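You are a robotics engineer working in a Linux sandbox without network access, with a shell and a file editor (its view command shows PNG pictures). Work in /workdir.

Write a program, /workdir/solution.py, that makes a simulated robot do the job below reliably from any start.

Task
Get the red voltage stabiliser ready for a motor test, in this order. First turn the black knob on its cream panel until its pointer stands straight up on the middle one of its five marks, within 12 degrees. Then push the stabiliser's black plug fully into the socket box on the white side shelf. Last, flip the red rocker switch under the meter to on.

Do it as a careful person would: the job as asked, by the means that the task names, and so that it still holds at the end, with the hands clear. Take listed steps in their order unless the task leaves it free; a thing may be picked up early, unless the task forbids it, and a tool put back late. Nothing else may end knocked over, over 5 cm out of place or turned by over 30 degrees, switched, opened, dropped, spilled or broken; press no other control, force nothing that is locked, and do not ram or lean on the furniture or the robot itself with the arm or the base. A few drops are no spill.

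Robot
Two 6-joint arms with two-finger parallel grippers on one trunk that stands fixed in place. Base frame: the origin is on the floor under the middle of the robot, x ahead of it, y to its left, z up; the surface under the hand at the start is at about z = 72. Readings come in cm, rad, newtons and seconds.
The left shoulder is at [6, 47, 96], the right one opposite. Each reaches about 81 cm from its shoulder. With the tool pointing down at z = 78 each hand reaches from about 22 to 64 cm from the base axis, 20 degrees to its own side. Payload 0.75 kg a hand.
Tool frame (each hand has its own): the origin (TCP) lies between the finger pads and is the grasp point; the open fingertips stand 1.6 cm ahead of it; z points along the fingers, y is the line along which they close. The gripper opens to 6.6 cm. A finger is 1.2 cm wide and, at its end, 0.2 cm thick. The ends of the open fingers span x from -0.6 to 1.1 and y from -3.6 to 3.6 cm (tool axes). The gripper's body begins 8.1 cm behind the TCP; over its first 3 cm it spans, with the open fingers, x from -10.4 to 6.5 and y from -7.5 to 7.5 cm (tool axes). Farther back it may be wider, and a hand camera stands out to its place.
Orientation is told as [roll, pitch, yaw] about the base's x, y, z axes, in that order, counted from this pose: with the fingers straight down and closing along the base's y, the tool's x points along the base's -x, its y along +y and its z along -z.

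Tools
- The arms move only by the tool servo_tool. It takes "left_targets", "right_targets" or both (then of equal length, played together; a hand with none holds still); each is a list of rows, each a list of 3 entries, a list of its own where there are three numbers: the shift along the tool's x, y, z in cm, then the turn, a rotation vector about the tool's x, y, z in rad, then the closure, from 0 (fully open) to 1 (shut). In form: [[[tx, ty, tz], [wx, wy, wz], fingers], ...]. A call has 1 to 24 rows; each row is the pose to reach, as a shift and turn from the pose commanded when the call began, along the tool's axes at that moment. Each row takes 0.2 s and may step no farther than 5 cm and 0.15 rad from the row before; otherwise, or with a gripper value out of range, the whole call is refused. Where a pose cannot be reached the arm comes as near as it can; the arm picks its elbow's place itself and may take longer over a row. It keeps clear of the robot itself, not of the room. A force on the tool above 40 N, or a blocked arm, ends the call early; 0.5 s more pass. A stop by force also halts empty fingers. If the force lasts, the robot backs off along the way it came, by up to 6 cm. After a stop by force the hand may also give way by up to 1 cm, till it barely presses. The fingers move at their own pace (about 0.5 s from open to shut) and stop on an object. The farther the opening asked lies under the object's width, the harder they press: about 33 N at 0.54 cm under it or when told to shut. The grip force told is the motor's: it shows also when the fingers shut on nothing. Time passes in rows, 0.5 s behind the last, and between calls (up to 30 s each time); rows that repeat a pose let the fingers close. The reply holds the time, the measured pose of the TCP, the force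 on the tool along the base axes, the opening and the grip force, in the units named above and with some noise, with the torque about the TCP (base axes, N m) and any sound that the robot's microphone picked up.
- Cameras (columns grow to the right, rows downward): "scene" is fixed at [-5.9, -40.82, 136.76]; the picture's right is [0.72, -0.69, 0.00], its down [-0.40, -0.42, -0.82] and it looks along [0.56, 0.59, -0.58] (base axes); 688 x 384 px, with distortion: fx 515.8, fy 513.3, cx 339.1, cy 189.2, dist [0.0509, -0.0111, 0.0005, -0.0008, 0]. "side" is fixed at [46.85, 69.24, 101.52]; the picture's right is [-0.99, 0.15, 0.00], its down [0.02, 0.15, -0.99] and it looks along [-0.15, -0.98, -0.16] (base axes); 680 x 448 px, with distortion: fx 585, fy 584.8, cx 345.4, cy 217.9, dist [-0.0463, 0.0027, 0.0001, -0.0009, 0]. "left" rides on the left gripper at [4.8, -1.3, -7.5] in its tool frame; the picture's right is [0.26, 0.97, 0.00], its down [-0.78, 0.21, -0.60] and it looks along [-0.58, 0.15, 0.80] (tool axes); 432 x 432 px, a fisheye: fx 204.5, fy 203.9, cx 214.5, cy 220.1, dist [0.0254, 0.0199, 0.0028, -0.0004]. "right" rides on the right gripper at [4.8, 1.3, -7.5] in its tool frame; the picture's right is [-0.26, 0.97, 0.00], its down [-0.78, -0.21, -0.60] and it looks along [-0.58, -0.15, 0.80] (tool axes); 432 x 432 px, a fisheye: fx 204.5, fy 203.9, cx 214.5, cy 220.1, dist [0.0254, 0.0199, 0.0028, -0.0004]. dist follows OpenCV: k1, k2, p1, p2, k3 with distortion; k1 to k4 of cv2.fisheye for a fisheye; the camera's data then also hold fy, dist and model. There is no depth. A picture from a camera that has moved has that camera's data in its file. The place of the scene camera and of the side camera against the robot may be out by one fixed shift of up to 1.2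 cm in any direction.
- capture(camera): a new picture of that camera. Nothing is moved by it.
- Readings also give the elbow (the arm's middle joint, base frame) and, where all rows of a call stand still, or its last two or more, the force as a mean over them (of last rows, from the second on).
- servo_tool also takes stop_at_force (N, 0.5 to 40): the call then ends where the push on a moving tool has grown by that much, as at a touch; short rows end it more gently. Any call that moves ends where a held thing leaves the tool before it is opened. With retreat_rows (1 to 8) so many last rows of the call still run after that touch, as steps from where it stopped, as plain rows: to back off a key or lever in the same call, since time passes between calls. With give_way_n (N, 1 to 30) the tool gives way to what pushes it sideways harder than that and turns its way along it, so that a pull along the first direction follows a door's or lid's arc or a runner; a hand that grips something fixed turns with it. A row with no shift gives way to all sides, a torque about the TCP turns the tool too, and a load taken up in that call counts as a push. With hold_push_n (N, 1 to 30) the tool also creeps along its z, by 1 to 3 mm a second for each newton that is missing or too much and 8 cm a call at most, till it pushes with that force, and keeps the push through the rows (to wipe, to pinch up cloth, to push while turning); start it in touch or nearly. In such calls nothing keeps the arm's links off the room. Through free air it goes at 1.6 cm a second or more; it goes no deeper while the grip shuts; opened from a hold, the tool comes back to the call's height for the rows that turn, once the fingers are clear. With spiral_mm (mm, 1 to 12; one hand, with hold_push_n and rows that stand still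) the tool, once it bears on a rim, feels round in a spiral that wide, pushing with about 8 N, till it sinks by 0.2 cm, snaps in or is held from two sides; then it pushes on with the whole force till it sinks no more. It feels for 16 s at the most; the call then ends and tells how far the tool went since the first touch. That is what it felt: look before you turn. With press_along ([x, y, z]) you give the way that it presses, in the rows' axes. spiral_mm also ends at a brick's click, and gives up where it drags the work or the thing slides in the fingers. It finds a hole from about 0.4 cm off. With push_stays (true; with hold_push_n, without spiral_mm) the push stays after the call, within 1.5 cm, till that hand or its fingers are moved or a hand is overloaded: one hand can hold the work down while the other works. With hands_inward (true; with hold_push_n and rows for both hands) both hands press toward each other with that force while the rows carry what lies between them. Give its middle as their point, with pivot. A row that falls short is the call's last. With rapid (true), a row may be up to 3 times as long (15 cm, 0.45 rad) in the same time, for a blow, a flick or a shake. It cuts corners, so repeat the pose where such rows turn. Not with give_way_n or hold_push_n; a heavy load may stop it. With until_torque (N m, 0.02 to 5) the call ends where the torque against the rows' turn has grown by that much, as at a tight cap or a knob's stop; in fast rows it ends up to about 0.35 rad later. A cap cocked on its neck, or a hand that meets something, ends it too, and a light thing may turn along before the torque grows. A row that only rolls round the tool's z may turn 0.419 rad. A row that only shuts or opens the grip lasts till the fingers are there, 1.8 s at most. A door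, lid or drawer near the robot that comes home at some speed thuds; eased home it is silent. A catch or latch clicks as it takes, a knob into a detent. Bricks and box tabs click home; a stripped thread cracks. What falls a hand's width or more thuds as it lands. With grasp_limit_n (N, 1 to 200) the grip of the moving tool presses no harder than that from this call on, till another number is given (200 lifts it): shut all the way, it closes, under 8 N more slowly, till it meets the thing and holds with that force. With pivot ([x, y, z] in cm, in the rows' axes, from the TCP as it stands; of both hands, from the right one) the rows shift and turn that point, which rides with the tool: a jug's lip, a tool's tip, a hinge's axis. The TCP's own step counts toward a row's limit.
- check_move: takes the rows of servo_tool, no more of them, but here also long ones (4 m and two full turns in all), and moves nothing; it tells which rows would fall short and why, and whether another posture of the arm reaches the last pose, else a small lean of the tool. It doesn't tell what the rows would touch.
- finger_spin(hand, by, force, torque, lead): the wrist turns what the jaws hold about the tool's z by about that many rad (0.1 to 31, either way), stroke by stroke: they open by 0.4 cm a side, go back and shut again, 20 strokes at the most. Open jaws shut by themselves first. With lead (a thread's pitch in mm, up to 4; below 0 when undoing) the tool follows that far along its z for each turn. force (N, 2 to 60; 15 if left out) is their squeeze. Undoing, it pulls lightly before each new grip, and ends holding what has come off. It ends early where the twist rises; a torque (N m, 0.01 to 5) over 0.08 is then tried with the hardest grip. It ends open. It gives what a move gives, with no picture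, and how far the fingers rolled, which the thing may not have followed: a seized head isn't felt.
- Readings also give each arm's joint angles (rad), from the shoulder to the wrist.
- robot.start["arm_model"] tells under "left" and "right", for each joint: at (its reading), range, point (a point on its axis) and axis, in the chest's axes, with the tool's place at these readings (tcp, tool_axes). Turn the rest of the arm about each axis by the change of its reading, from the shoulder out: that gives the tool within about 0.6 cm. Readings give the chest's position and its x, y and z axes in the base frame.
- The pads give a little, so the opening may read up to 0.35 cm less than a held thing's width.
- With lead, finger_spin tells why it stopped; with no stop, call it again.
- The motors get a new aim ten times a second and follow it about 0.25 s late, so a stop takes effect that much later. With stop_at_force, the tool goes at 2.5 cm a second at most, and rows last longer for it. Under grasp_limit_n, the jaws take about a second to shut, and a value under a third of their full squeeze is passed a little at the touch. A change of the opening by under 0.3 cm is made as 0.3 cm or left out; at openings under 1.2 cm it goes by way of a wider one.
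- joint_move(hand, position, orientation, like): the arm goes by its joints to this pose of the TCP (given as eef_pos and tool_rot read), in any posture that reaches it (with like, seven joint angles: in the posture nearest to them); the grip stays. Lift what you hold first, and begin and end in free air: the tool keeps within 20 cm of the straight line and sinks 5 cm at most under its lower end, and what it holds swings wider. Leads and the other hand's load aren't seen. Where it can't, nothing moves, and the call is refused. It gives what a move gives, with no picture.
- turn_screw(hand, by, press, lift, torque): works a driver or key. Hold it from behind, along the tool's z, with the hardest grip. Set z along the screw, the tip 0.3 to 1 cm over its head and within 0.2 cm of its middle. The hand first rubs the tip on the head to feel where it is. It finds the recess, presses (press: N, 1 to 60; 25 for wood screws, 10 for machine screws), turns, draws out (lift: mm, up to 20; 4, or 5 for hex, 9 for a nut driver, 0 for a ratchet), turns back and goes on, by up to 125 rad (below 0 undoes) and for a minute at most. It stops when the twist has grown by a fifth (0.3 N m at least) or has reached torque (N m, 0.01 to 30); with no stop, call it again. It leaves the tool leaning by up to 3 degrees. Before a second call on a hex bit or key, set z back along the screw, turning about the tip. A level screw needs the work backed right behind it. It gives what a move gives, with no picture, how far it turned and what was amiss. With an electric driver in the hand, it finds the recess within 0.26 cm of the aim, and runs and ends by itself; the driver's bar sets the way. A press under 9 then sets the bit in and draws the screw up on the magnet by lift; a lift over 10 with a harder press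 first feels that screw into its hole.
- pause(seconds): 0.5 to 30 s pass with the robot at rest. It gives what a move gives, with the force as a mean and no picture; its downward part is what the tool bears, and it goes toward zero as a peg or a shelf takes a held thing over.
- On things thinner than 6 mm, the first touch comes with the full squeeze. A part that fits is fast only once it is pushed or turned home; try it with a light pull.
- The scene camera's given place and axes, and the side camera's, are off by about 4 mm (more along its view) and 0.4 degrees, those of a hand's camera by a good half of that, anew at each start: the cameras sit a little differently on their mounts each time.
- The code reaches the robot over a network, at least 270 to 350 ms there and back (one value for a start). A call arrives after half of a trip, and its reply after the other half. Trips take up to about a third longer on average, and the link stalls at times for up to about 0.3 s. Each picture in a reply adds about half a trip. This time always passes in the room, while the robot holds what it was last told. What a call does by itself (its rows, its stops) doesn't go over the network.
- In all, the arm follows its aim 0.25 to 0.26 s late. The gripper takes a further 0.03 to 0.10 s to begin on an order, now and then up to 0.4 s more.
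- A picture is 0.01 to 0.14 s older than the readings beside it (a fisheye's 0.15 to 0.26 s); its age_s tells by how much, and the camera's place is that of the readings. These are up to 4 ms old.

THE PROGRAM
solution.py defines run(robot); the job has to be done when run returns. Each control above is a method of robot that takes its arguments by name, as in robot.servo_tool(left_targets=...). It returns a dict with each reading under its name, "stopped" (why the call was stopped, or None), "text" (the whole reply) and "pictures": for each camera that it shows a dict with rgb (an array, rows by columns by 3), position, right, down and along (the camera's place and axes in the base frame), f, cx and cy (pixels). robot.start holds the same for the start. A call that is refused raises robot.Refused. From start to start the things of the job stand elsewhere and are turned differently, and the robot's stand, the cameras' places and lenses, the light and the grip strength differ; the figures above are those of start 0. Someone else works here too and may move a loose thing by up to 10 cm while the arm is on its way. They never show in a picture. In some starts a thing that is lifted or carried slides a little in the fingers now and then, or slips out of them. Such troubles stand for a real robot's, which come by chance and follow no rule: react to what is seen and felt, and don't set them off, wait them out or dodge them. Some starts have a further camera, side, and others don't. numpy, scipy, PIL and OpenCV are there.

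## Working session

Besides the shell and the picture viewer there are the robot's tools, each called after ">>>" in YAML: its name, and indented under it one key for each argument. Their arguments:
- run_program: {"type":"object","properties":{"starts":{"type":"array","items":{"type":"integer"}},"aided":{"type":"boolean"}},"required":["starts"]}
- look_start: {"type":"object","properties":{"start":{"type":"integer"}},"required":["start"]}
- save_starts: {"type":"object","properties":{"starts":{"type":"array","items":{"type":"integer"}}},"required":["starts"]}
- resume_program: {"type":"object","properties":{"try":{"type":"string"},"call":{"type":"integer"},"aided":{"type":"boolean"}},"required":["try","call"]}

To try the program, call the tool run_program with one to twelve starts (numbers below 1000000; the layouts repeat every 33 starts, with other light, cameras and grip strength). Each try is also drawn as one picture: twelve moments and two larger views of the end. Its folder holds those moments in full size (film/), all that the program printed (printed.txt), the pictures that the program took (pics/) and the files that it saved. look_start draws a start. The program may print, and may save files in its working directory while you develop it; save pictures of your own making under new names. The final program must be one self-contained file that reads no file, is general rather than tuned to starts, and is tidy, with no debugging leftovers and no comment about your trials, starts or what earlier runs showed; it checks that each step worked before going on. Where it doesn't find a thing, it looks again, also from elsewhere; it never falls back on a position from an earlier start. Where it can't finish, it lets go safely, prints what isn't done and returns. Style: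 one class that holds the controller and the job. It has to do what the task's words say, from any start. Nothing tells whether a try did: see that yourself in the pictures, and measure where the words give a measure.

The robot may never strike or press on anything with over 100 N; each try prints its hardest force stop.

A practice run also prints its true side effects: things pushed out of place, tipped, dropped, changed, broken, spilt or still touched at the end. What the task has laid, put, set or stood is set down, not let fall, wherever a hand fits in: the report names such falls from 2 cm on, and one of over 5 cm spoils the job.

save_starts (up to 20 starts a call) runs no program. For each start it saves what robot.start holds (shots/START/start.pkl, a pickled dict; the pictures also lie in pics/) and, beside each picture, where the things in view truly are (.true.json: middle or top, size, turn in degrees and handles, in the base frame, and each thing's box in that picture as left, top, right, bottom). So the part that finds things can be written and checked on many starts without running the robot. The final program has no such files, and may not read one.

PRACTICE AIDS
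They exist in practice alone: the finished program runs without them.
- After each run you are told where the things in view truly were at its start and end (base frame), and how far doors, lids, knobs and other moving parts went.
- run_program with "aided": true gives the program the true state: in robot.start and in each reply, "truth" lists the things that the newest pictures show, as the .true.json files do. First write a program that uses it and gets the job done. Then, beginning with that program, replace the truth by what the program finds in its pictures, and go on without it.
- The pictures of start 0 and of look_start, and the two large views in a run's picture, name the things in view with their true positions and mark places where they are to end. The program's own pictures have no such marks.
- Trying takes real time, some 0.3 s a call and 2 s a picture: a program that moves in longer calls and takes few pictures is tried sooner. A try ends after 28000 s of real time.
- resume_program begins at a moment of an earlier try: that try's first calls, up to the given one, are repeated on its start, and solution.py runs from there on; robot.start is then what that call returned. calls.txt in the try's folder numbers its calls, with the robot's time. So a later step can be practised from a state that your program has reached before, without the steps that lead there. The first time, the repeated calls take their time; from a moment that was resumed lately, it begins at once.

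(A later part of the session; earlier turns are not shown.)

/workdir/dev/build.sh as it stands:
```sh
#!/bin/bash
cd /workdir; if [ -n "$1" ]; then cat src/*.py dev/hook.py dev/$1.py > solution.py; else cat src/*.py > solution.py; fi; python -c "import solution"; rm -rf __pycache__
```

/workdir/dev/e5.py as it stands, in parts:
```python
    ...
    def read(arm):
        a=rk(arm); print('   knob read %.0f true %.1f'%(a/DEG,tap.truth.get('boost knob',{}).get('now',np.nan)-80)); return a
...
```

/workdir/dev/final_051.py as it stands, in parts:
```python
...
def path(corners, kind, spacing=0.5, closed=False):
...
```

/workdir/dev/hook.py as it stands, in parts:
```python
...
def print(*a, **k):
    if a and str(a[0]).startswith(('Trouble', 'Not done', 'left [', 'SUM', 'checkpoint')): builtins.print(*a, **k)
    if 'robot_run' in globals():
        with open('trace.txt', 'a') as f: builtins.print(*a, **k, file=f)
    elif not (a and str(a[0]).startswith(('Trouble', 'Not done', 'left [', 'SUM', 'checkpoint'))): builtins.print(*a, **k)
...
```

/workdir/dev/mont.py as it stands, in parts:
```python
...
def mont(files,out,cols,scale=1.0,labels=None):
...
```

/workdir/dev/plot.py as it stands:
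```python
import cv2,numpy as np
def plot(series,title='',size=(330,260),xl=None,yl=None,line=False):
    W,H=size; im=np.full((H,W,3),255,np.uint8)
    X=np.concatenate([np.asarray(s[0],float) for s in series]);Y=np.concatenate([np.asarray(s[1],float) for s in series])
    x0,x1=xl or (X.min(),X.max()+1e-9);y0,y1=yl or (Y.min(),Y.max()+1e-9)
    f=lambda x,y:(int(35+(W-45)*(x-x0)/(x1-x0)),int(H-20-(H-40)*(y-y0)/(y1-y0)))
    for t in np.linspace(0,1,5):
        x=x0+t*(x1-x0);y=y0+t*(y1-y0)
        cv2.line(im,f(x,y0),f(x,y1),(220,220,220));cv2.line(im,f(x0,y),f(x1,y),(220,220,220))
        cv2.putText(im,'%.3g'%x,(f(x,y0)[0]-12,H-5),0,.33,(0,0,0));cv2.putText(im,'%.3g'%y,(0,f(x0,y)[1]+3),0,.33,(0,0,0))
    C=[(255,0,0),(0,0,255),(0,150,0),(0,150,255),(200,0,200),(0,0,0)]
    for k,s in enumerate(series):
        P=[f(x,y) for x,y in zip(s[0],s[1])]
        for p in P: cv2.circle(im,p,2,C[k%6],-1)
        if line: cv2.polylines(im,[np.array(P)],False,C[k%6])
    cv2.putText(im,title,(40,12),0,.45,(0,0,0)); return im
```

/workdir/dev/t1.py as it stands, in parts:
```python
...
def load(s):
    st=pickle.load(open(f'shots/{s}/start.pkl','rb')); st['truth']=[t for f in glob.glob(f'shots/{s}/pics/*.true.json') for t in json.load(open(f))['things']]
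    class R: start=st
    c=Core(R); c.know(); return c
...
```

View /workdir/runs/053_start506801/film.png

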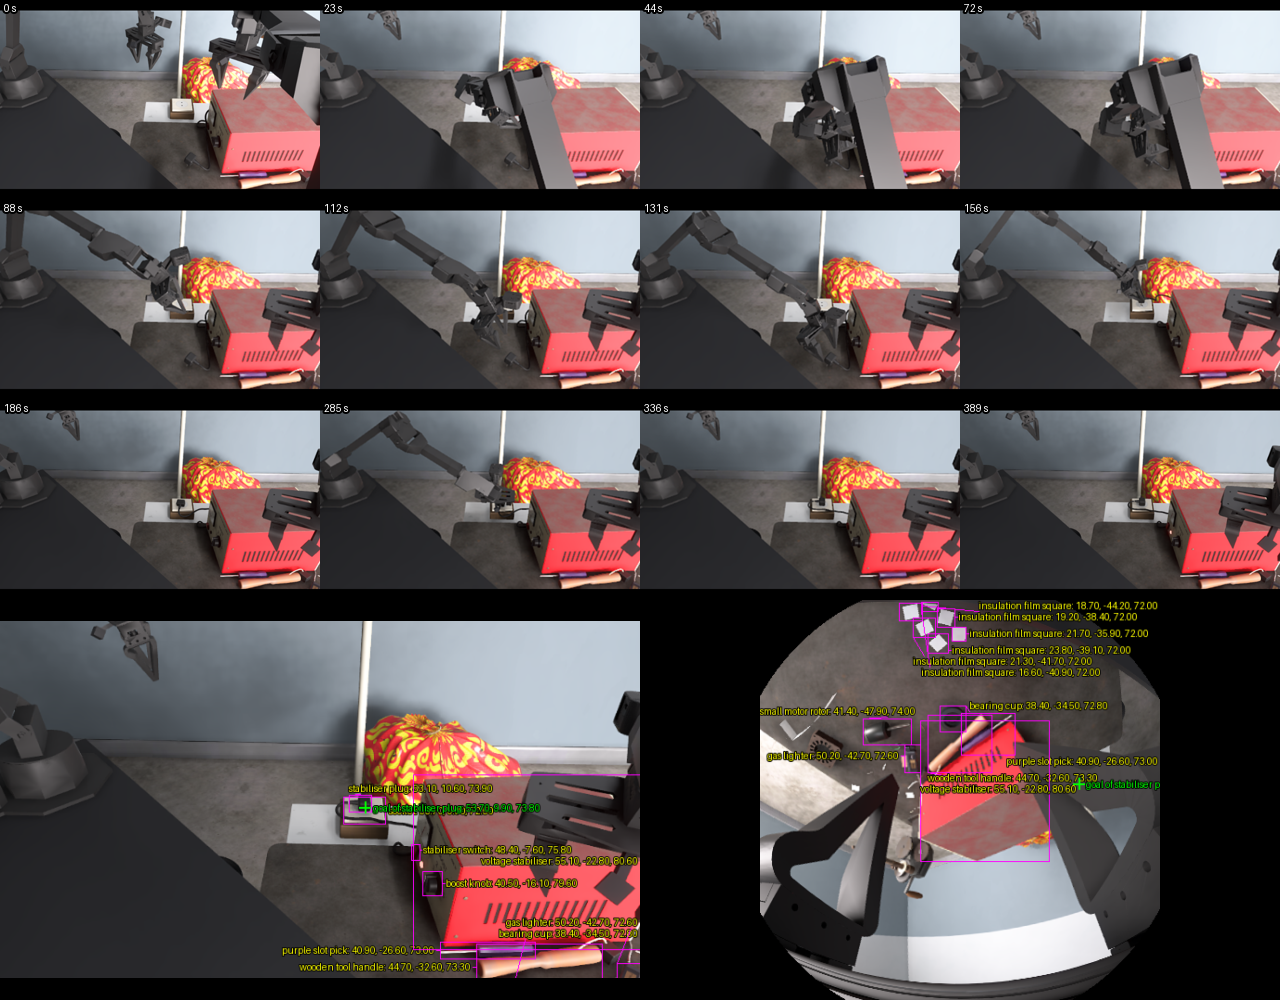

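View /workdir/runs/053_start510542/film.png

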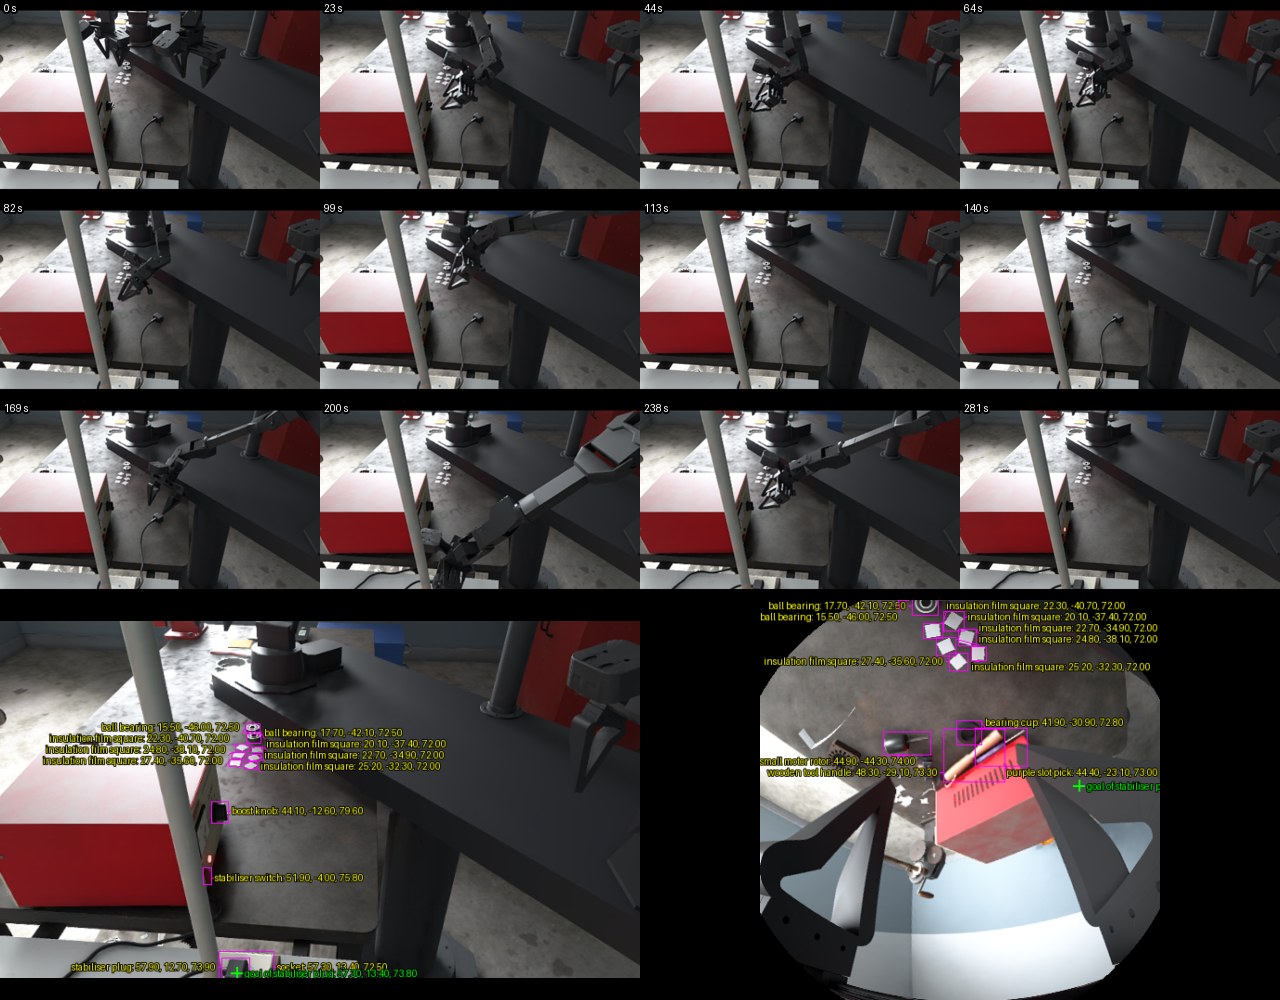

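```bash
cd /workdir && for r in 053_start506801 053_start510542; do ls runs/$r/pics | grep png | tr '\n' ' '; echo; grep capture runs/$r/calls.txt | awk '{printf "%s@%s ", $1,$2}'; echo; done; cat dev/mont.py
```

```text
000_left.png 000_right.png 000_scene.png 000_side.png 006_right.png 008_right.png 009_right.png 012_right.png 025_right.png 028_right.png 039_right.png 042_scene.png 043_side.png 046_left.png 048_left.png 052_left.png 054_left.png 057_left.png 059_left.png 063_left.png 068_left.png 073_left.png 078_left.png 080_left.png 100_scene.png 101_side.png 103_left.png 106_left.png 108_scene.png 109_side.png 111_left.png 114_left.png 116_left.png 118_left.png 121_left.png 125_left.png 129_left.png 131_left.png 147_left.png 151_right.png 153_right.png 154_right.png 156_right.png 169_right.png 
4@16.5 6@20.6 7@22.7 9@27.2 19@48.5 21@54.4 29@72.8 31@81.4 32@82.1 34@88.3 36@93.2 38@99.4 40@103.0 42@112.7 44@118.2 46@125.3 50@131.8 54@139.5 58@149.6 60@153.4 77@185.7 78@186.2 80@194.5 82@218.8 84@234.7 85@235.4 87@243.6 89@270.1 91@275.0 93@281.2 95@285.0 99@292.6 102@301.0 104@304.3 119@330.7 122@341.5 124@346.1 125@349.0 127@354.5 138@379.5 
000_left.png 000_right.png 000_scene.png 000_side.png 006_right.png 008_right.png 009_right.png 017_right.png 029_right.png 032_right.png 043_right.png 048_scene.png 049_side.png 052_left.png 054_left.png 058_scene.png 059_side.png 060_left.png 061_right.png 063_left.png 066_left.png 069_right.png 072_right.png 074_scene.png 075_side.png 077_left.png 080_left.png 083_left.png 085_left.png 088_left.png 090_left.png 096_left.png 103_left.png 105_left.png 123_left.png 127_left.png 130_left.png 131_left.png 135_left.png 146_left.png 148_left.png 
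4@16.7 6@21.0 7@23.2 12@40.3 21@58.6 23@64.5 31@82.0 35@92.9 36@93.3 38@99.0 40@103.2 43@112.9 44@113.3 45@113.7 46@114.2 48@117.4 50@120.5 53@126.0 55@129.0 57@139.7 58@140.1 60@144.3 62@147.9 64@156.7 66@162.9 68@169.3 70@172.4 75@181.1 81@193.7 83@197.2 99@222.7 102@233.7 104@238.0 105@240.1 109@248.9 118@267.8 120@271.8 
import sys,cv2,numpy as np
def mont(files,out,cols,scale=1.0,labels=None):
    ims=[cv2.imread(f) if isinstance(f,str) else f for f in files]
    ims=[cv2.resize(i,None,fx=scale,fy=scale,interpolation=cv2.INTER_AREA if scale<1 else cv2.INTER_CUBIC) for i in ims]
    h=max(i.shape[0] for i in ims);w=max(i.shape[1] for i in ims)
    rows=(len(ims)+cols-1)//cols
    M=np.zeros((rows*h,cols*w,3),np.uint8)
    for k,i in enumerate(ims):
        r,c=divmod(k,cols);M[r*h:r*h+i.shape[0],c*w:c*w+i.shape[1]]=i
        if labels: cv2.putText(M,str(labels[k]),(c*w+3,r*h+15),0,0.5,(0,255,255),1)
    cv2.imwrite(out,M)
if __name__=='__main__':
    mont(sys.argv[4:],sys.argv[1],int(sys.argv[2]),float(sys.argv[3]),[f.split('/')[-1] for f in sys.argv[4:]])
```

```bash
cd /workdir && P=runs/053_start506801/pics && python dev/mont.py dev/m.png 4 0.75 $P/080_left.png $P/103_left.png $P/106_left.png $P/118_left.png $P/121_left.png $P/125_left.png $P/131_left.png $P/147_left.png; sed -n 60,77p runs/053_start506801/calls.txt | tr '\n' ';'; cat dev/w.py; cat dev/tr.py
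```

```text
60 153.4 s capture;61 156.4 s servo_tool;62 158.1 s servo_tool;63 159.7 s servo_tool;64 161.2 s servo_tool;65 162.7 s servo_tool;66 164.2 s servo_tool;67 165.7 s servo_tool;68 167.3 s servo_tool;69 168.8 s servo_tool;70 170.2 s servo_tool;71 171.8 s servo_tool;72 173.2 s servo_tool;73 176.1 s servo_tool;74 178.6 s servo_tool;75 180.5 s servo_tool;76 185.2 s servo_tool;77 185.7 s capture;def run(robot):
    tap=Tap(robot); j=Job(tap); watch(j,tap)
    try: j.do()
    finally:
        finish(j,tap); t=open('trace.txt').read()
        print('SUM',{k:t.count('> '+k) for k in 'turn_knob find_plug confirm_plug restand_plug take_plug push_plug press_rocker'.split()})
exec(open('dev/lib.py').read())
L=loadlog(sys.argv[1]); C=[l for l in L if 'call' in l]; a0=int(sys.argv[2]); a1=int(sys.argv[3]) if len(sys.argv)>3 else 999
for k,l in enumerate(C):
    if not a0<=k<=a1: continue
    r=l['rep']; p=[t for t in r.get('truth') or [] if t['name']=='stabiliser plug']; ps=' plug %s y%.0f t%.0f'%(p[0]['centre'],p[0]['yaw'],p[0]['tilt']) if p else ''
    if l['call']=='capture': print(k,'  cap',l['kw']['camera'],ps); continue
    h='left' if 'left_targets' in l['kw'] or l['kw'].get('hand')=='left' else 'right'; T=tool_reading(r,h)
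    print(k,h[0],len(l['kw'].get(h+'_targets',[])),'t%.0f'%r['clock'],T[:3,3].round(1),'az%.0f tilt%.0f'%(bearing(T[:3,2])/DEG,np.arccos(-T[2,2])/DEG),'op',r[h+'_opening'],'F',r[h+'_contact_force'],{a:b for a,b in l['kw'].items() if 'targets' not in a and a!='press_along'} or '',[x for x in r['text'].split('\n') if 'heard' in x] or '',(r['stopped'] or '')[:70])
```

View /workdir/dev/m.png

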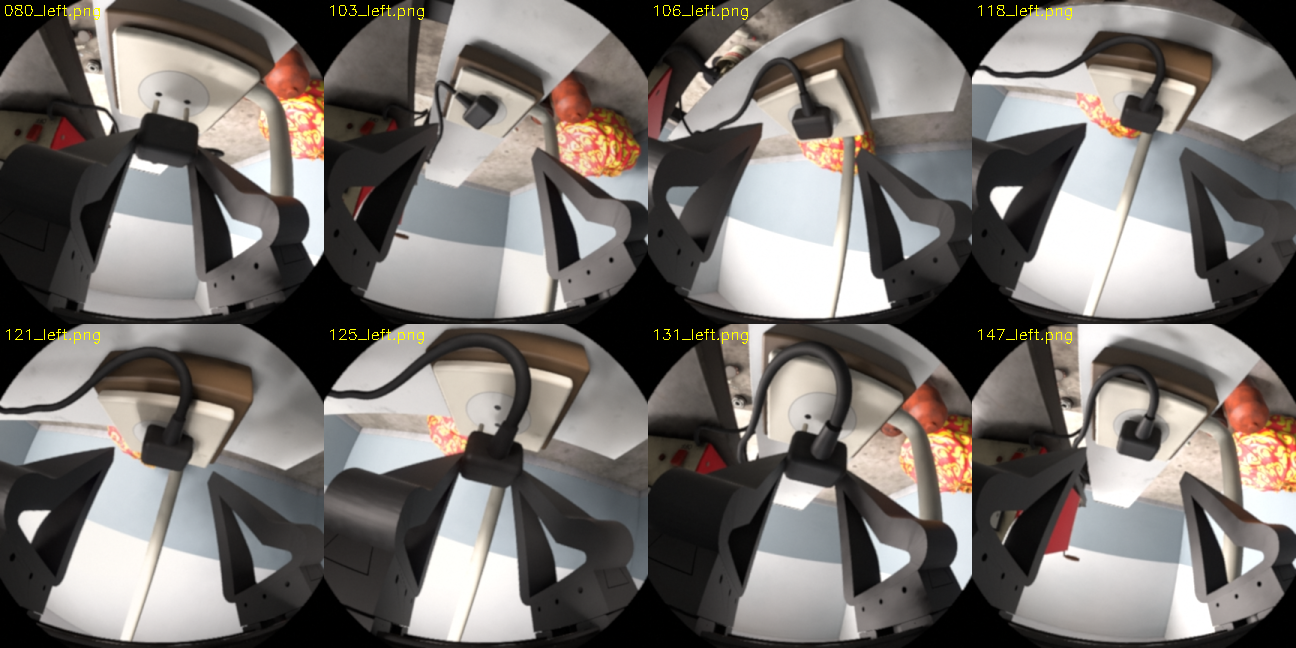

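```bash
cd /workdir && dev/build.sh w
```

```text
(no output)
```

>>> run_program:
  starts: [506801]

```text
start 506801: the program ran to its end; ended at 247 s after 100 calls; force stops 0; side effects: none; picture: runs/054_start506801/film.png
truly, at the start (base frame, cm): boost knob middle [40.5, -16.1, 79.6], turned to 0.0 degrees (shut 0.0, open 160.0); stabiliser plug middle [32.9, -13.5, 73.8], turned 9.0 degrees; socket middle [53.7, 9.9, 72.5], turned 45.0 degrees; stabiliser switch middle [48.4, -7.6, 75.6], turned to -12.0 degrees (shut -12.0, open 12.0); voltage stabiliser middle [55.1, -22.8, 80.6], turned 50.0 degrees; purple slot pick middle [40.9, -26.6, 73.0], turned 140.0 degrees; stabiliser cord middle [48.9, -8.6, 74.8]; wooden tool handle middle [44.7, -32.6, 73.3], turned 146.0 degrees; bearing cup middle [38.4, -34.5, 72.8], turned 45.0 degrees; insulation film square middle [21.7, -35.9, 72.0], its own corners [[23.1, -36.8, 72.0], [22.7, -34.5, 72.0], [20.3, -34.9, 72.0], [20.7, -37.2, 72.0]], 100% lying open; insulation film square middle [23.8, -39.1, 72.0], its own corners [[24.0, -40.8, 72.0], [25.5, -39.0, 72.0], [23.7, -37.5, 72.0], [22.2, -39.2, 72.0]], 100% lying open; capacitor with a cream lead middle [52.2, -37.6, 73.5], turned 146.0 degrees; insulation film square middle [19.2, -38.4, 72.0], its own corners [[20.2, -39.7, 72.0], [20.5, -37.4, 72.0], [18.1, -37.1, 72.0], [17.8, -39.4, 72.0]], 100% lying open; insulation film square middle [21.3, -41.7, 72.0], its own corners [[20.9, -43.3, 72.0], [22.9, -42.1, 72.0], [21.6, -40.0, 72.0], [19.7, -41.2, 72.0]], 100% lying open; small motor rotor middle [41.4, -47.9, 74.0], turned 107.0 degrees; insulation film square middle [16.6, -40.9, 72.0], its own corners [[17.2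, -42.5, 72.0], [18.2, -40.4, 72.0], [16.0, -39.4, 72.0], [15.0, -41.5, 72.0]], 100% lying open
truly, at the end (base frame, cm): boost knob middle [40.5, -16.1, 79.6], turned to 80.0 degrees (shut 0.0, open 160.0); stabiliser plug middle [54.4, 9.2, 73.9], turned 44.0 degrees; socket middle [53.7, 9.9, 72.5], turned 45.0 degrees; stabiliser switch middle [48.4, -7.6, 75.8], turned to 12.0 degrees (shut -12.0, open 12.0); insulation film square middle [23.8, -39.1, 72.0], its own corners [[24.0, -40.8, 72.0], [25.5, -39.0, 72.0], [23.7, -37.5, 72.0], [22.2, -39.2, 72.0]], 100% lying open; insulation film square middle [21.7, -35.9, 72.0], its own corners [[23.1, -36.8, 72.0], [22.7, -34.5, 72.0], [20.3, -34.9, 72.0], [20.7, -37.2, 72.0]], 100% lying open; insulation film square middle [21.3, -41.7, 72.0], its own corners [[20.9, -43.3, 72.0], [22.9, -42.1, 72.0], [21.6, -40.0, 72.0], [19.7, -41.2, 72.0]], 100% lying open; insulation film square middle [19.2, -38.4, 72.0], its own corners [[20.2, -39.7, 72.0], [20.5, -37.4, 72.0], [18.1, -37.1, 72.0], [17.8, -39.4, 72.0]], 100% lying open; bearing cup middle [38.4, -34.5, 72.8], turned 45.0 degrees; insulation film square middle [18.7, -44.2, 72.0], its own corners [[17.9, -45.7, 72.0], [20.2, -45.1, 72.0], [19.5, -42.7, 72.0], [17.3, -43.3, 72.0]], 100% lying open; insulation film square middle [16.6, -40.9, 72.0], its own corners [[17.2, -42.5, 72.0], [18.2, -40.4, 72.0], [16.0, -39.4, 72.0], [15.0, -41.5, 72.0]], 100% lying open; small motor rotor middle [41.4, -47.9, 74.0], turned 107.0 degrees; wooden tool handle middle [44.7, -32.6, 73.3], turned 146.0 degrees; purple slot pick middle [40.9, -26.6, 73.0], turned 140.0 degrees; voltage stabiliser middle [55.1, -22.8, 80.6], turned 50.0 degrees; gas lighter middle [50.2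, -42.7, 72.6], turned 7.0 degrees
truly, parts that move: boost knob turns from 0 (shut) to 160 (open) degrees: 0 at the start, 0 to 80.9 on the way, 80 at the end; stabiliser switch turns from -12 (shut) to 12 (open) degrees: -12 at the start, -12 to 12 on the way, 12 at the end; voltmeter needle turns from 0 (shut) to 90 (open) degrees: -0 at the start, -0 to 64.6 on the way, 64.6 at the end
SUM {'turn_knob': 2, 'find_plug': 1, 'confirm_plug': 1, 'restand_plug': 0, 'take_plug': 1, 'push_plug': 1, 'press_rocker': 1}
```

```bash
cd /workdir && cp dev/final_051.py solution.py && grep -n "push_plug" runs/054_start506801/trace.txt; python dev/tr.py 054_start506801 60 77 | cut -c1-150
```

```text
34:> push_plug left call 61
44:SUM {'turn_knob': 2, 'find_plug': 1, 'confirm_plug': 1, 'restand_plug': 0, 'take_plug': 1, 'push_plug': 1, 'press_rocker': 1}
60 l 4 t156 [53.9 10.2 78.3] az-48 tilt41 op 3.28 F [3.5, -0.1, 3.8]   
61   cap left 
62 l 4 t160 [53.8 10.3 77.2] az-48 tilt41 op 3.28 F [-5.1, 2.5, 6.0]   
63 l 4 t161 [53.8 10.3 76.3] az-48 tilt41 op 3.28 F [-11.0, 6.7, 9.8]   
64 l 3 t163 [54.  10.2 76.5] az-48 tilt41 op 3.28 F [-7.4, 2.7, 1.8]   
65 l 3 t164 [53.9 10.1 76.5] az-48 tilt41 op 3.28 F [4.3, -4.5, -2.5]   
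66 l 3 t166 [53.9 10.1 76.5] az-48 tilt41 op 3.28 F [5.2, -3.7, -3.6]   
67 l 3 t167 [54.  10.1 76.5] az-48 tilt42 op 3.28 F [4.1, -2.3, -3.6]   
68 l 3 t169 [53.7 10.3 76.3] az-48 tilt41 op 3.28 F [8.2, -4.7, -4.3]   
69 l 3 t170 [53.9 10.1 76. ] az-48 tilt41 op 3.28 F [-10.0, 5.7, 11.9]   
70 l 3 t172 [53.9 10.1 75.9] az-48 tilt41 op 3.28 F [-6.0, 3.3, 10.8]   
71 l 3 t173 [53.9 10.2 75.9] az-48 tilt41 op 3.28 F [-2.3, 0.3, 9.8]   
72 l 3 t175 [54.  10.2 75.8] az-48 tilt41 op 3.28 F [-1.8, -0.9, 9.9]  ['heard: snap'] 
73 l 3 t176 [54.  10.1 75.8] az-48 tilt41 op 3.28 F [-2.3, 0.5, 4.9]   
74 l 4 t179 [54.  10.1 75.8] az-48 tilt41 op 4.59 F [0.1, -0.6, 0.2]   
75 l 8 t181 [52.2 11.9 79.1] az-48 tilt42 op 4.59 F [13.2, -8.4, -12.1]   
76 l 4 t183 [52.2 12.  79.1] az-48 tilt41 op 6.58 F [9.8, -6.5, -11.9]   
77   cap left 
```

```bash
cd /workdir && cat > solution.py <<'E'
def run(robot):
    s = robot.start
    print({k: s[k] for k in ("clock", "left_eef_pos", "left_tool_rot", "left_contact_force", "left_ft_torque", "left_opening")}, [l for l in s["text"].split("\n") if "heard" in l])
    robot.capture(camera="left")
E
```

```text
(no output)
```

>>> resume_program:
  try: "053_start506801"
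  call: 73

```text
start 506801: the program ran to its end; ended at 177 s after 1 calls; force stops 0; side effects: stabiliser plug is still touched; picture: runs/055_start506801/film.png
truly, at the start (base frame, cm): boost knob middle [40.5, -16.1, 79.6], turned to 0.0 degrees (shut 0.0, open 160.0); stabiliser plug middle [32.9, -13.5, 73.8], turned 9.0 degrees; socket middle [53.7, 9.9, 72.5], turned 45.0 degrees; stabiliser switch middle [48.4, -7.6, 75.6], turned to -12.0 degrees (shut -12.0, open 12.0); voltage stabiliser middle [55.1, -22.8, 80.6], turned 50.0 degrees; purple slot pick middle [40.9, -26.6, 73.0], turned 140.0 degrees; stabiliser cord middle [48.9, -8.6, 74.8]; wooden tool handle middle [44.7, -32.6, 73.3], turned 146.0 degrees; bearing cup middle [38.4, -34.5, 72.8], turned 45.0 degrees; insulation film square middle [21.7, -35.9, 72.0], its own corners [[23.1, -36.8, 72.0], [22.7, -34.5, 72.0], [20.3, -34.9, 72.0], [20.7, -37.2, 72.0]], 100% lying open; insulation film square middle [23.8, -39.1, 72.0], its own corners [[24.0, -40.8, 72.0], [25.5, -39.0, 72.0], [23.7, -37.5, 72.0], [22.2, -39.2, 72.0]], 100% lying open; capacitor with a cream lead middle [52.2, -37.6, 73.5], turned 146.0 degrees; insulation film square middle [19.2, -38.4, 72.0], its own corners [[20.2, -39.7, 72.0], [20.5, -37.4, 72.0], [18.1, -37.1, 72.0], [17.8, -39.4, 72.0]], 100% lying open; insulation film square middle [21.3, -41.7, 72.0], its own corners [[20.9, -43.3, 72.0], [22.9, -42.1, 72.0], [21.6, -40.0, 72.0], [19.7, -41.2, 72.0]], 100% lying open; small motor rotor middle [41.4, -47.9, 74.0], turned 107.0 degrees; insulation film square middle [16.6, -40.9, 72.0], its own corners [[17.2, -42.5, 72.0], [18.2, -40.4, 72.0], [16.0, -39.4, 72.0], [15.0,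 -41.5, 72.0]], 100% lying open
truly, at the end (base frame, cm): boost knob middle [40.5, -16.1, 79.6], turned to 80.0 degrees (shut 0.0, open 160.0); stabiliser plug middle [53.5, 8.9, 74.1], turned -14.0 degrees; socket middle [53.7, 9.9, 72.5], turned 45.0 degrees; stabiliser switch middle [48.4, -7.6, 75.6], turned to -12.0 degrees (shut -12.0, open 12.0); stabiliser cord middle [58.6, -3.8, 71.0]; insulation film square middle [23.8, -39.1, 72.0], its own corners [[24.0, -40.8, 72.0], [25.5, -39.0, 72.0], [23.7, -37.5, 72.0], [22.2, -39.2, 72.0]], 100% lying open; insulation film square middle [21.7, -35.9, 72.0], its own corners [[23.1, -36.8, 72.0], [22.7, -34.5, 72.0], [20.3, -34.9, 72.0], [20.7, -37.2, 72.0]], 100% lying open; insulation film square middle [21.3, -41.7, 72.0], its own corners [[20.9, -43.3, 72.0], [22.9, -42.1, 72.0], [21.6, -40.0, 72.0], [19.7, -41.2, 72.0]], 100% lying open; insulation film square middle [19.2, -38.4, 72.0], its own corners [[20.2, -39.7, 72.0], [20.5, -37.4, 72.0], [18.1, -37.1, 72.0], [17.8, -39.4, 72.0]], 100% lying open; bearing cup middle [38.4, -34.5, 72.8], turned 45.0 degrees; voltage stabiliser middle [55.1, -22.8, 80.6], turned 50.0 degrees; insulation film square middle [18.7, -44.2, 72.0], its own corners [[17.9, -45.7, 72.0], [20.2, -45.1, 72.0], [19.5, -42.7, 72.0], [17.3, -43.3, 72.0]], 100% lying open; insulation film square middle [16.6, -40.9, 72.0], its own corners [[17.2, -42.5, 72.0], [18.2, -40.4, 72.0], [16.0, -39.4, 72.0], [15.0, -41.5, 72.0]], 100% lying open; small motor rotor middle [41.4, -47.9, 74.0], turned 107.0 degrees; wooden tool handle middle [44.7, -32.6, 73.3], turned 146.0 degrees; purple slot pick middle [40.9, -26.6, 73.0], turned 140.0 degrees
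truly, parts that move: boost knob turns from 0 (shut) to 160 (open) degrees: 0 at the start, 0 to 80.9 on the way, 80 at the end; stabiliser switch turns from -12 (shut) to 12 (open) degrees: -12 at the start, -12 to -12 on the way, -12 at the end
{'clock': 176.1, 'left_eef_pos': [53.93, 10.12, 76.07], 'left_tool_rot': [-0.04, -0.708, -0.794], 'left_contact_force': [-2.1, -0.4, 1.5], 'left_ft_torque': [0.11, -0.34, 0.15], 'left_opening': 4.59} ['heard: pop']
```

>>> resume_program:
  try: "053_start506801"
  call: 72

```text
start 506801: the program ran to its end; ended at 174 s after 1 calls; force stops 0; side effects: stabiliser plug is still touched; picture: runs/056_start506801/film.png
truly, at the start (base frame, cm): boost knob middle [40.5, -16.1, 79.6], turned to 0.0 degrees (shut 0.0, open 160.0); stabiliser plug middle [32.9, -13.5, 73.8], turned 9.0 degrees; socket middle [53.7, 9.9, 72.5], turned 45.0 degrees; stabiliser switch middle [48.4, -7.6, 75.6], turned to -12.0 degrees (shut -12.0, open 12.0); voltage stabiliser middle [55.1, -22.8, 80.6], turned 50.0 degrees; purple slot pick middle [40.9, -26.6, 73.0], turned 140.0 degrees; stabiliser cord middle [48.9, -8.6, 74.8]; wooden tool handle middle [44.7, -32.6, 73.3], turned 146.0 degrees; bearing cup middle [38.4, -34.5, 72.8], turned 45.0 degrees; insulation film square middle [21.7, -35.9, 72.0], its own corners [[23.1, -36.8, 72.0], [22.7, -34.5, 72.0], [20.3, -34.9, 72.0], [20.7, -37.2, 72.0]], 100% lying open; insulation film square middle [23.8, -39.1, 72.0], its own corners [[24.0, -40.8, 72.0], [25.5, -39.0, 72.0], [23.7, -37.5, 72.0], [22.2, -39.2, 72.0]], 100% lying open; capacitor with a cream lead middle [52.2, -37.6, 73.5], turned 146.0 degrees; insulation film square middle [19.2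, -38.4, 72.0], its own corners [[20.2, -39.7, 72.0], [20.5, -37.4, 72.0], [18.1, -37.1, 72.0], [17.8, -39.4, 72.0]], 100% lying open; insulation film square middle [21.3, -41.7, 72.0], its own corners [[20.9, -43.3, 72.0], [22.9, -42.1, 72.0], [21.6, -40.0, 72.0], [19.7, -41.2, 72.0]], 100% lying open; small motor rotor middle [41.4, -47.9, 74.0], turned 107.0 degrees; insulation film square middle [16.6, -40.9, 72.0], its own corners [[17.2, -42.5, 72.0], [18.2, -40.4, 72.0], [16.0, -39.4, 72.0], [15.0, -41.5, 72.0]], 100% lying open
truly, at the end (base frame, cm): boost knob middle [40.5, -16.1, 79.6], turned to 80.0 degrees (shut 0.0, open 160.0); stabiliser plug middle [54.4, 9.2, 73.9], turned 44.0 degrees; socket middle [53.7, 9.9, 72.5], turned 45.0 degrees; stabiliser switch middle [48.4, -7.6, 75.6], turned to -12.0 degrees (shut -12.0, open 12.0); stabiliser cord middle [61.3, -0.4, 70.9]; insulation film square middle [23.8, -39.1, 72.0], its own corners [[24.0, -40.8, 72.0], [25.5, -39.0, 72.0], [23.7, -37.5, 72.0], [22.2, -39.2, 72.0]], 100% lying open; insulation film square middle [21.7, -35.9, 72.0], its own corners [[23.1, -36.8, 72.0], [22.7, -34.5, 72.0], [20.3, -34.9, 72.0], [20.7, -37.2, 72.0]], 100% lying open; insulation film square middle [21.3, -41.7, 72.0], its own corners [[20.9, -43.3, 72.0], [22.9, -42.1, 72.0], [21.6, -40.0, 72.0], [19.7, -41.2, 72.0]], 100% lying open; insulation film square middle [19.2, -38.4, 72.0], its own corners [[20.2, -39.7, 72.0], [20.5, -37.4, 72.0], [18.1, -37.1, 72.0], [17.8, -39.4, 72.0]], 100% lying open; bearing cup middle [38.4, -34.5, 72.8], turned 45.0 degrees; voltage stabiliser middle [55.1, -22.8, 80.6], turned 50.0 degrees; insulation film square middle [18.7, -44.2, 72.0], its own corners [[17.9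, -45.7, 72.0], [20.2, -45.1, 72.0], [19.5, -42.7, 72.0], [17.3, -43.3, 72.0]], 100% lying open; insulation film square middle [16.6, -40.9, 72.0], its own corners [[17.2, -42.5, 72.0], [18.2, -40.4, 72.0], [16.0, -39.4, 72.0], [15.0, -41.5, 72.0]], 100% lying open; small motor rotor middle [41.4, -47.9, 74.0], turned 107.0 degrees; wooden tool handle middle [44.7, -32.6, 73.3], turned 146.0 degrees; purple slot pick middle [40.9, -26.6, 73.0], turned 140.0 degrees
truly, parts that move: boost knob turns from 0 (shut) to 160 (open) degrees: 0 at the start, 0 to 80.9 on the way, 80 at the end; stabiliser switch turns from -12 (shut) to 12 (open) degrees: -12 at the start, -12 to -12 on the way, -12 at the end
{'clock': 173.2, 'left_eef_pos': [53.9, 10.19, 75.98], 'left_tool_rot': [-0.038, -0.705, -0.793], 'left_contact_force': [-2.1, -1.4, 4.2], 'left_ft_torque': [0.16, -0.74, 0.59], 'left_opening': 3.28} []
```

```bash
cd /workdir && cat dev/i9.py; cat dev/x6.py; cat dev/xb.sh; ls runs/056*/pics
```

```text
exec(open('dev/lib.py').read())
for d in sorted(glob.glob('runs/0[34]*/log.pkl')):
    run=d.split('/')[1]
    if run<'037': continue
    C=[l for l in pickle.load(open(d,'rb')) if 'call' in l]
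    for k,l in enumerate(C):
        t=l['rep'].get('text','')
        if 'snap' in t:
            print(run,k,' | '.join('z%.2f Fz%5.1f %s'%(c['rep']['left_eef_pos'][2]-l['rep']['left_eef_pos'][2],c['rep']['left_contact_force'][2],''.join(re.findall('heard: (.*)',c['rep']['text']))) for c in C[k-2:k+3] if 'left_eef_pos' in c['rep']))
def run(robot):
    j,tap,_=restore(robot,BLOB); j.troubles=0; arm=max(j.arms,key=lambda a:j.rocker_plan(a)[0]); d0=j.drive
    def drive(a,path,free=True):
        r=d0(a,path,free); p=apply(inv(j.panel)@j.tool(a),FINGERTIP)-ROCKER
        if p[2]<2.5: print('SUM',p,j.heard,j.now[a.hand+'_contact_force'])
        return r
    j.drive=drive
    try: j.press_rocker(arm); print('SUM',j.read_panel(arm,lamp_lit,LAMP))
    finally: finish(j,tap)
#!/bin/bash
cd /workdir; cat src/*.py dev/hook.py dev/$1.py > solution.py; echo "BLOB='$(cat dev/blob_$2.txt)'" >> solution.py
096_left.json
096_left.png
```

```bash
cd /workdir && cp dev/final_051.py solution.py && ls runs/056*/film runs/055*/pics | tr '\n' ' '; python - <<'E'
import cv2,glob,sys
sys.path.insert(0,'dev')
from mont import mont
a=cv2.imread(glob.glob('runs/056*/pics/*_left.png')[-1]); b=cv2.imread(sorted(glob.glob('runs/055*/pics/*_left.png'))[-1])
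f=lambda i: cv2.convertScaleAbs(i[40:300,90:370],alpha=1.8)
mont([f(a),f(b)],'dev/m.png',2,2.0)
E
```

```text
runs/055_start506801/pics: 098_left.json 098_left.png  runs/056_start506801/film: 00_0s.png 01_16s.png 02_31s.png 03_44s.png 04_60s.png 05_72s.png 06_93s.png 07_112s.png 08_125s.png 09_139s.png 10_156s.png 11_174s.png 
```

View /workdir/dev/m.png

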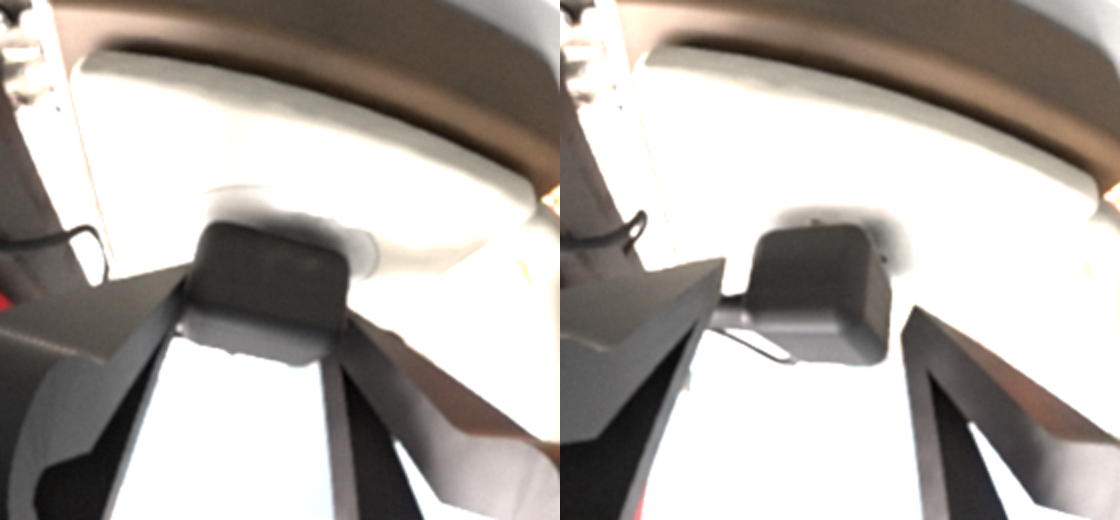

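```bash
cd /workdir && cat > dev/k1.py <<'E'
exec(open('dev/lib.py').read())
rows=[]
for d in sorted(glob.glob('runs/0[345]*/log.pkl')):
    run=d.split('/')[1]
    if run<'037': continue
    C=[l for l in pickle.load(open(d,'rb')) if 'call' in l]
    ks=[k for k,l in enumerate(C) if 'snap' in l['rep'].get('text','')]
    if not ks: continue
    k=ks[-1]
    o=[i for i in range(k,len(C)) if C[i]['rep'].get('left_opening',0)>4]
    if not o: continue
    a,b=C[o[0]-1]['rep'],C[o[0]]['rep']
    if 'left_ft_torque' not in a: continue
    dt=np.subtract(a['left_ft_torque'],b['left_ft_torque']); df=np.subtract(a['left_contact_force'],b['left_contact_force'])
    rows.append((np.linalg.norm(dt),run,dt,df,np.subtract(b['left_eef_pos'],a['left_eef_pos']),'pop' if any('pop' in c['rep'].get('text','') for c in C[k:]) else ''))
rows.sort(key=lambda r:-r[0]); print(len(rows),np.percentile([r[0] for r in rows],[25,50,75,90]))
for r in rows[:10]+[r for r in rows[10:] if r[-1]]: print('%.2f'%r[0],*r[1:])
E
python dev/k1.py
```

```text
52 [0.27 0.45 0.76 0.87]
1.15 039_start307 [-0.14 -1.09  0.34] [-11.9   4.6  -2.2] [0.06 0.02 0.03] 
1.03 043_start344 [-0.83 -0.6  -0.05] [-8.8  7.7 -2.2] [0.16 0.07 0.08] 
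0.99 049_start330 [-0.1  -0.64  0.75] [-6.9  3.   5.9] [-0.09 -0.09  0.01] 
0.92 048_start358 [ 0.59  0.69 -0.12] [ 3.2 -1.   2.2] [0.15 0.06 0.01] 
0.88 039_start301 [-0.43 -0.73  0.22] [-10.9   4.1  -1.7] [ 0.14 -0.08  0.15] 
0.87 041_start333 [-0.24 -0.72  0.43] [-20.6   9.9  -1.4] [ 0.05 -0.05  0.07] 
0.87 039_start297 [-0.41 -0.76 -0.12] [-10.2   6.4   0.2] [0.1  0.06 0.04] 
0.80 048_start351 [-0.27 -0.68  0.33] [-28.9  18.4  11.8] [-0.06 -0.08  0.03] 
0.80 048_start355 [ 0.67  0.44 -0.03] [ 1.3 -0.5  4.9] [-0.02  0.02 -0.03] 
0.78 048_start352 [ 0.41 -0.56  0.36] [-2.8  0.7  4.7] [ 0.05  0.11 -0.1 ] 
0.55 045_start479 [ 0.19 -0.52  0.  ] [ 1.3  0.9 -3.6] [-0.19 -0.09  0.01] pop
0.06 043_start479 [0.01 0.05 0.03] [ 0.8 -1.4 -0.6] [ 0.   -0.04  0.02] pop
```

```bash
cd /workdir && cat > solution.py <<'E'
def show(s, tag):
    print(tag, *[s[k] for k in ("left_eef_pos", "left_contact_force", "left_ft_torque", "left_opening", "left_grasp_force")], [l for l in s["text"].split("\n") if "heard" in l])
def run(robot):
    for o in (2.9, 3.2, 3.5, 3.8, 4.2, 4.59):
        show(robot.servo_tool(left_targets=[[[0, 0, 0], [0, 0, 0], 1 - o / 6.6]] * 2), o)
E
```

```text
(no output)
```

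>>> resume_program:
  try: "053_start506801"
  call: 72

```text
start 506801: the program ran to its end; ended at 184 s after 6 calls; force stops 0; side effects: stabiliser plug is still touched; picture: runs/057_start506801/film.png
truly, at the start (base frame, cm): boost knob middle [40.5, -16.1, 79.6], turned to 0.0 degrees (shut 0.0, open 160.0); stabiliser plug middle [32.9, -13.5, 73.8], turned 9.0 degrees; socket middle [53.7, 9.9, 72.5], turned 45.0 degrees; stabiliser switch middle [48.4, -7.6, 75.6], turned to -12.0 degrees (shut -12.0, open 12.0); voltage stabiliser middle [55.1, -22.8, 80.6], turned 50.0 degrees; purple slot pick middle [40.9, -26.6, 73.0], turned 140.0 degrees; stabiliser cord middle [48.9, -8.6, 74.8]; wooden tool handle middle [44.7, -32.6, 73.3], turned 146.0 degrees; bearing cup middle [38.4, -34.5, 72.8], turned 45.0 degrees; insulation film square middle [21.7, -35.9, 72.0], its own corners [[23.1, -36.8, 72.0], [22.7, -34.5, 72.0], [20.3, -34.9, 72.0], [20.7, -37.2, 72.0]], 100% lying open; insulation film square middle [23.8, -39.1, 72.0], its own corners [[24.0, -40.8, 72.0], [25.5, -39.0, 72.0], [23.7, -37.5, 72.0], [22.2, -39.2, 72.0]], 100% lying open; capacitor with a cream lead middle [52.2, -37.6, 73.5], turned 146.0 degrees; insulation film square middle [19.2, -38.4, 72.0], its own corners [[20.2, -39.7, 72.0], [20.5, -37.4, 72.0], [18.1, -37.1, 72.0], [17.8, -39.4, 72.0]], 100% lying open; insulation film square middle [21.3, -41.7, 72.0], its own corners [[20.9, -43.3, 72.0], [22.9, -42.1, 72.0], [21.6, -40.0, 72.0], [19.7, -41.2, 72.0]], 100% lying open; small motor rotor middle [41.4, -47.9, 74.0], turned 107.0 degrees; insulation film square middle [16.6, -40.9, 72.0], its own corners [[17.2, -42.5, 72.0], [18.2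, -40.4, 72.0], [16.0, -39.4, 72.0], [15.0, -41.5, 72.0]], 100% lying open
truly, at the end (base frame, cm): boost knob middle [40.5, -16.1, 79.6], turned to 80.0 degrees (shut 0.0, open 160.0); stabiliser plug middle [53.4, 9.0, 74.2], turned -20.0 degrees; socket middle [53.7, 9.9, 72.5], turned 45.0 degrees; stabiliser switch middle [48.4, -7.6, 75.6], turned to -12.0 degrees (shut -12.0, open 12.0); stabiliser cord middle [58.3, -3.8, 71.1]; insulation film square middle [23.8, -39.1, 72.0], its own corners [[24.0, -40.8, 72.0], [25.5, -39.0, 72.0], [23.7, -37.5, 72.0], [22.2, -39.2, 72.0]], 100% lying open; insulation film square middle [21.7, -35.9, 72.0], its own corners [[23.1, -36.8, 72.0], [22.7, -34.5, 72.0], [20.3, -34.9, 72.0], [20.7, -37.2, 72.0]], 100% lying open; insulation film square middle [21.3, -41.7, 72.0], its own corners [[20.9, -43.3, 72.0], [22.9, -42.1, 72.0], [21.6, -40.0, 72.0], [19.7, -41.2, 72.0]], 100% lying open; insulation film square middle [19.2, -38.4, 72.0], its own corners [[20.2, -39.7, 72.0], [20.5, -37.4, 72.0], [18.1, -37.1, 72.0], [17.8, -39.4, 72.0]], 100% lying open; bearing cup middle [38.4, -34.5, 72.8], turned 45.0 degrees; voltage stabiliser middle [55.1, -22.8, 80.6], turned 50.0 degrees; insulation film square middle [18.7, -44.2, 72.0], its own corners [[17.9, -45.7, 72.0], [20.2, -45.1, 72.0], [19.5, -42.7, 72.0], [17.3, -43.3, 72.0]], 100% lying open; insulation film square middle [16.6, -40.9, 72.0], its own corners [[17.2, -42.5, 72.0], [18.2, -40.4, 72.0], [16.0, -39.4, 72.0], [15.0, -41.5, 72.0]], 100% lying open; small motor rotor middle [41.4, -47.9, 74.0], turned 107.0 degrees; wooden tool handle middle [44.7, -32.6, 73.3], turned 146.0 degrees; purple slot pick middle [40.9, -26.6, 73.0], turned 140.0 degrees
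truly, parts that move: boost knob turns from 0 (shut) to 160 (open) degrees: 0 at the start, 0 to 80 on the way, 80 at the end; stabiliser switch turns from -12 (shut) to 12 (open) degrees: -12 at the start, -12 to -12 on the way, -12 at the end
2.9 [53.93, 10.16, 76.04] [-0.8, -0.9, 1.4] [0.08, -0.35, 0.18] 3.28 32.8 ['heard: pop']
3.2 [53.94, 10.12, 76.07] [-1.3, -0.4, 1.1] [0.12, -0.32, 0.07] 3.36 9.1 []
3.5 [53.95, 10.22, 76.01] [-5.0, 1.2, 2.4] [-0.04, -0.27, 0.15] 3.98 32.2 []
3.8 [53.97, 10.2, 76.05] [0.7, -0.9, 0.2] [0.1, -0.4, 0.18] 3.98 13.7 []
4.2 [53.9, 10.2, 76.0] [-3.5, 1.4, 0.9] [0.0, -0.24, 0.22] 4.2 0.5 []
4.59 [53.84, 10.19, 75.99] [-0.9, -1.3, -0.4] [0.08, -0.35, 0.16] 4.59 0.0 []
```

```bash
cd /workdir && cp dev/final_051.py solution.py
```

```text
(no output)
```

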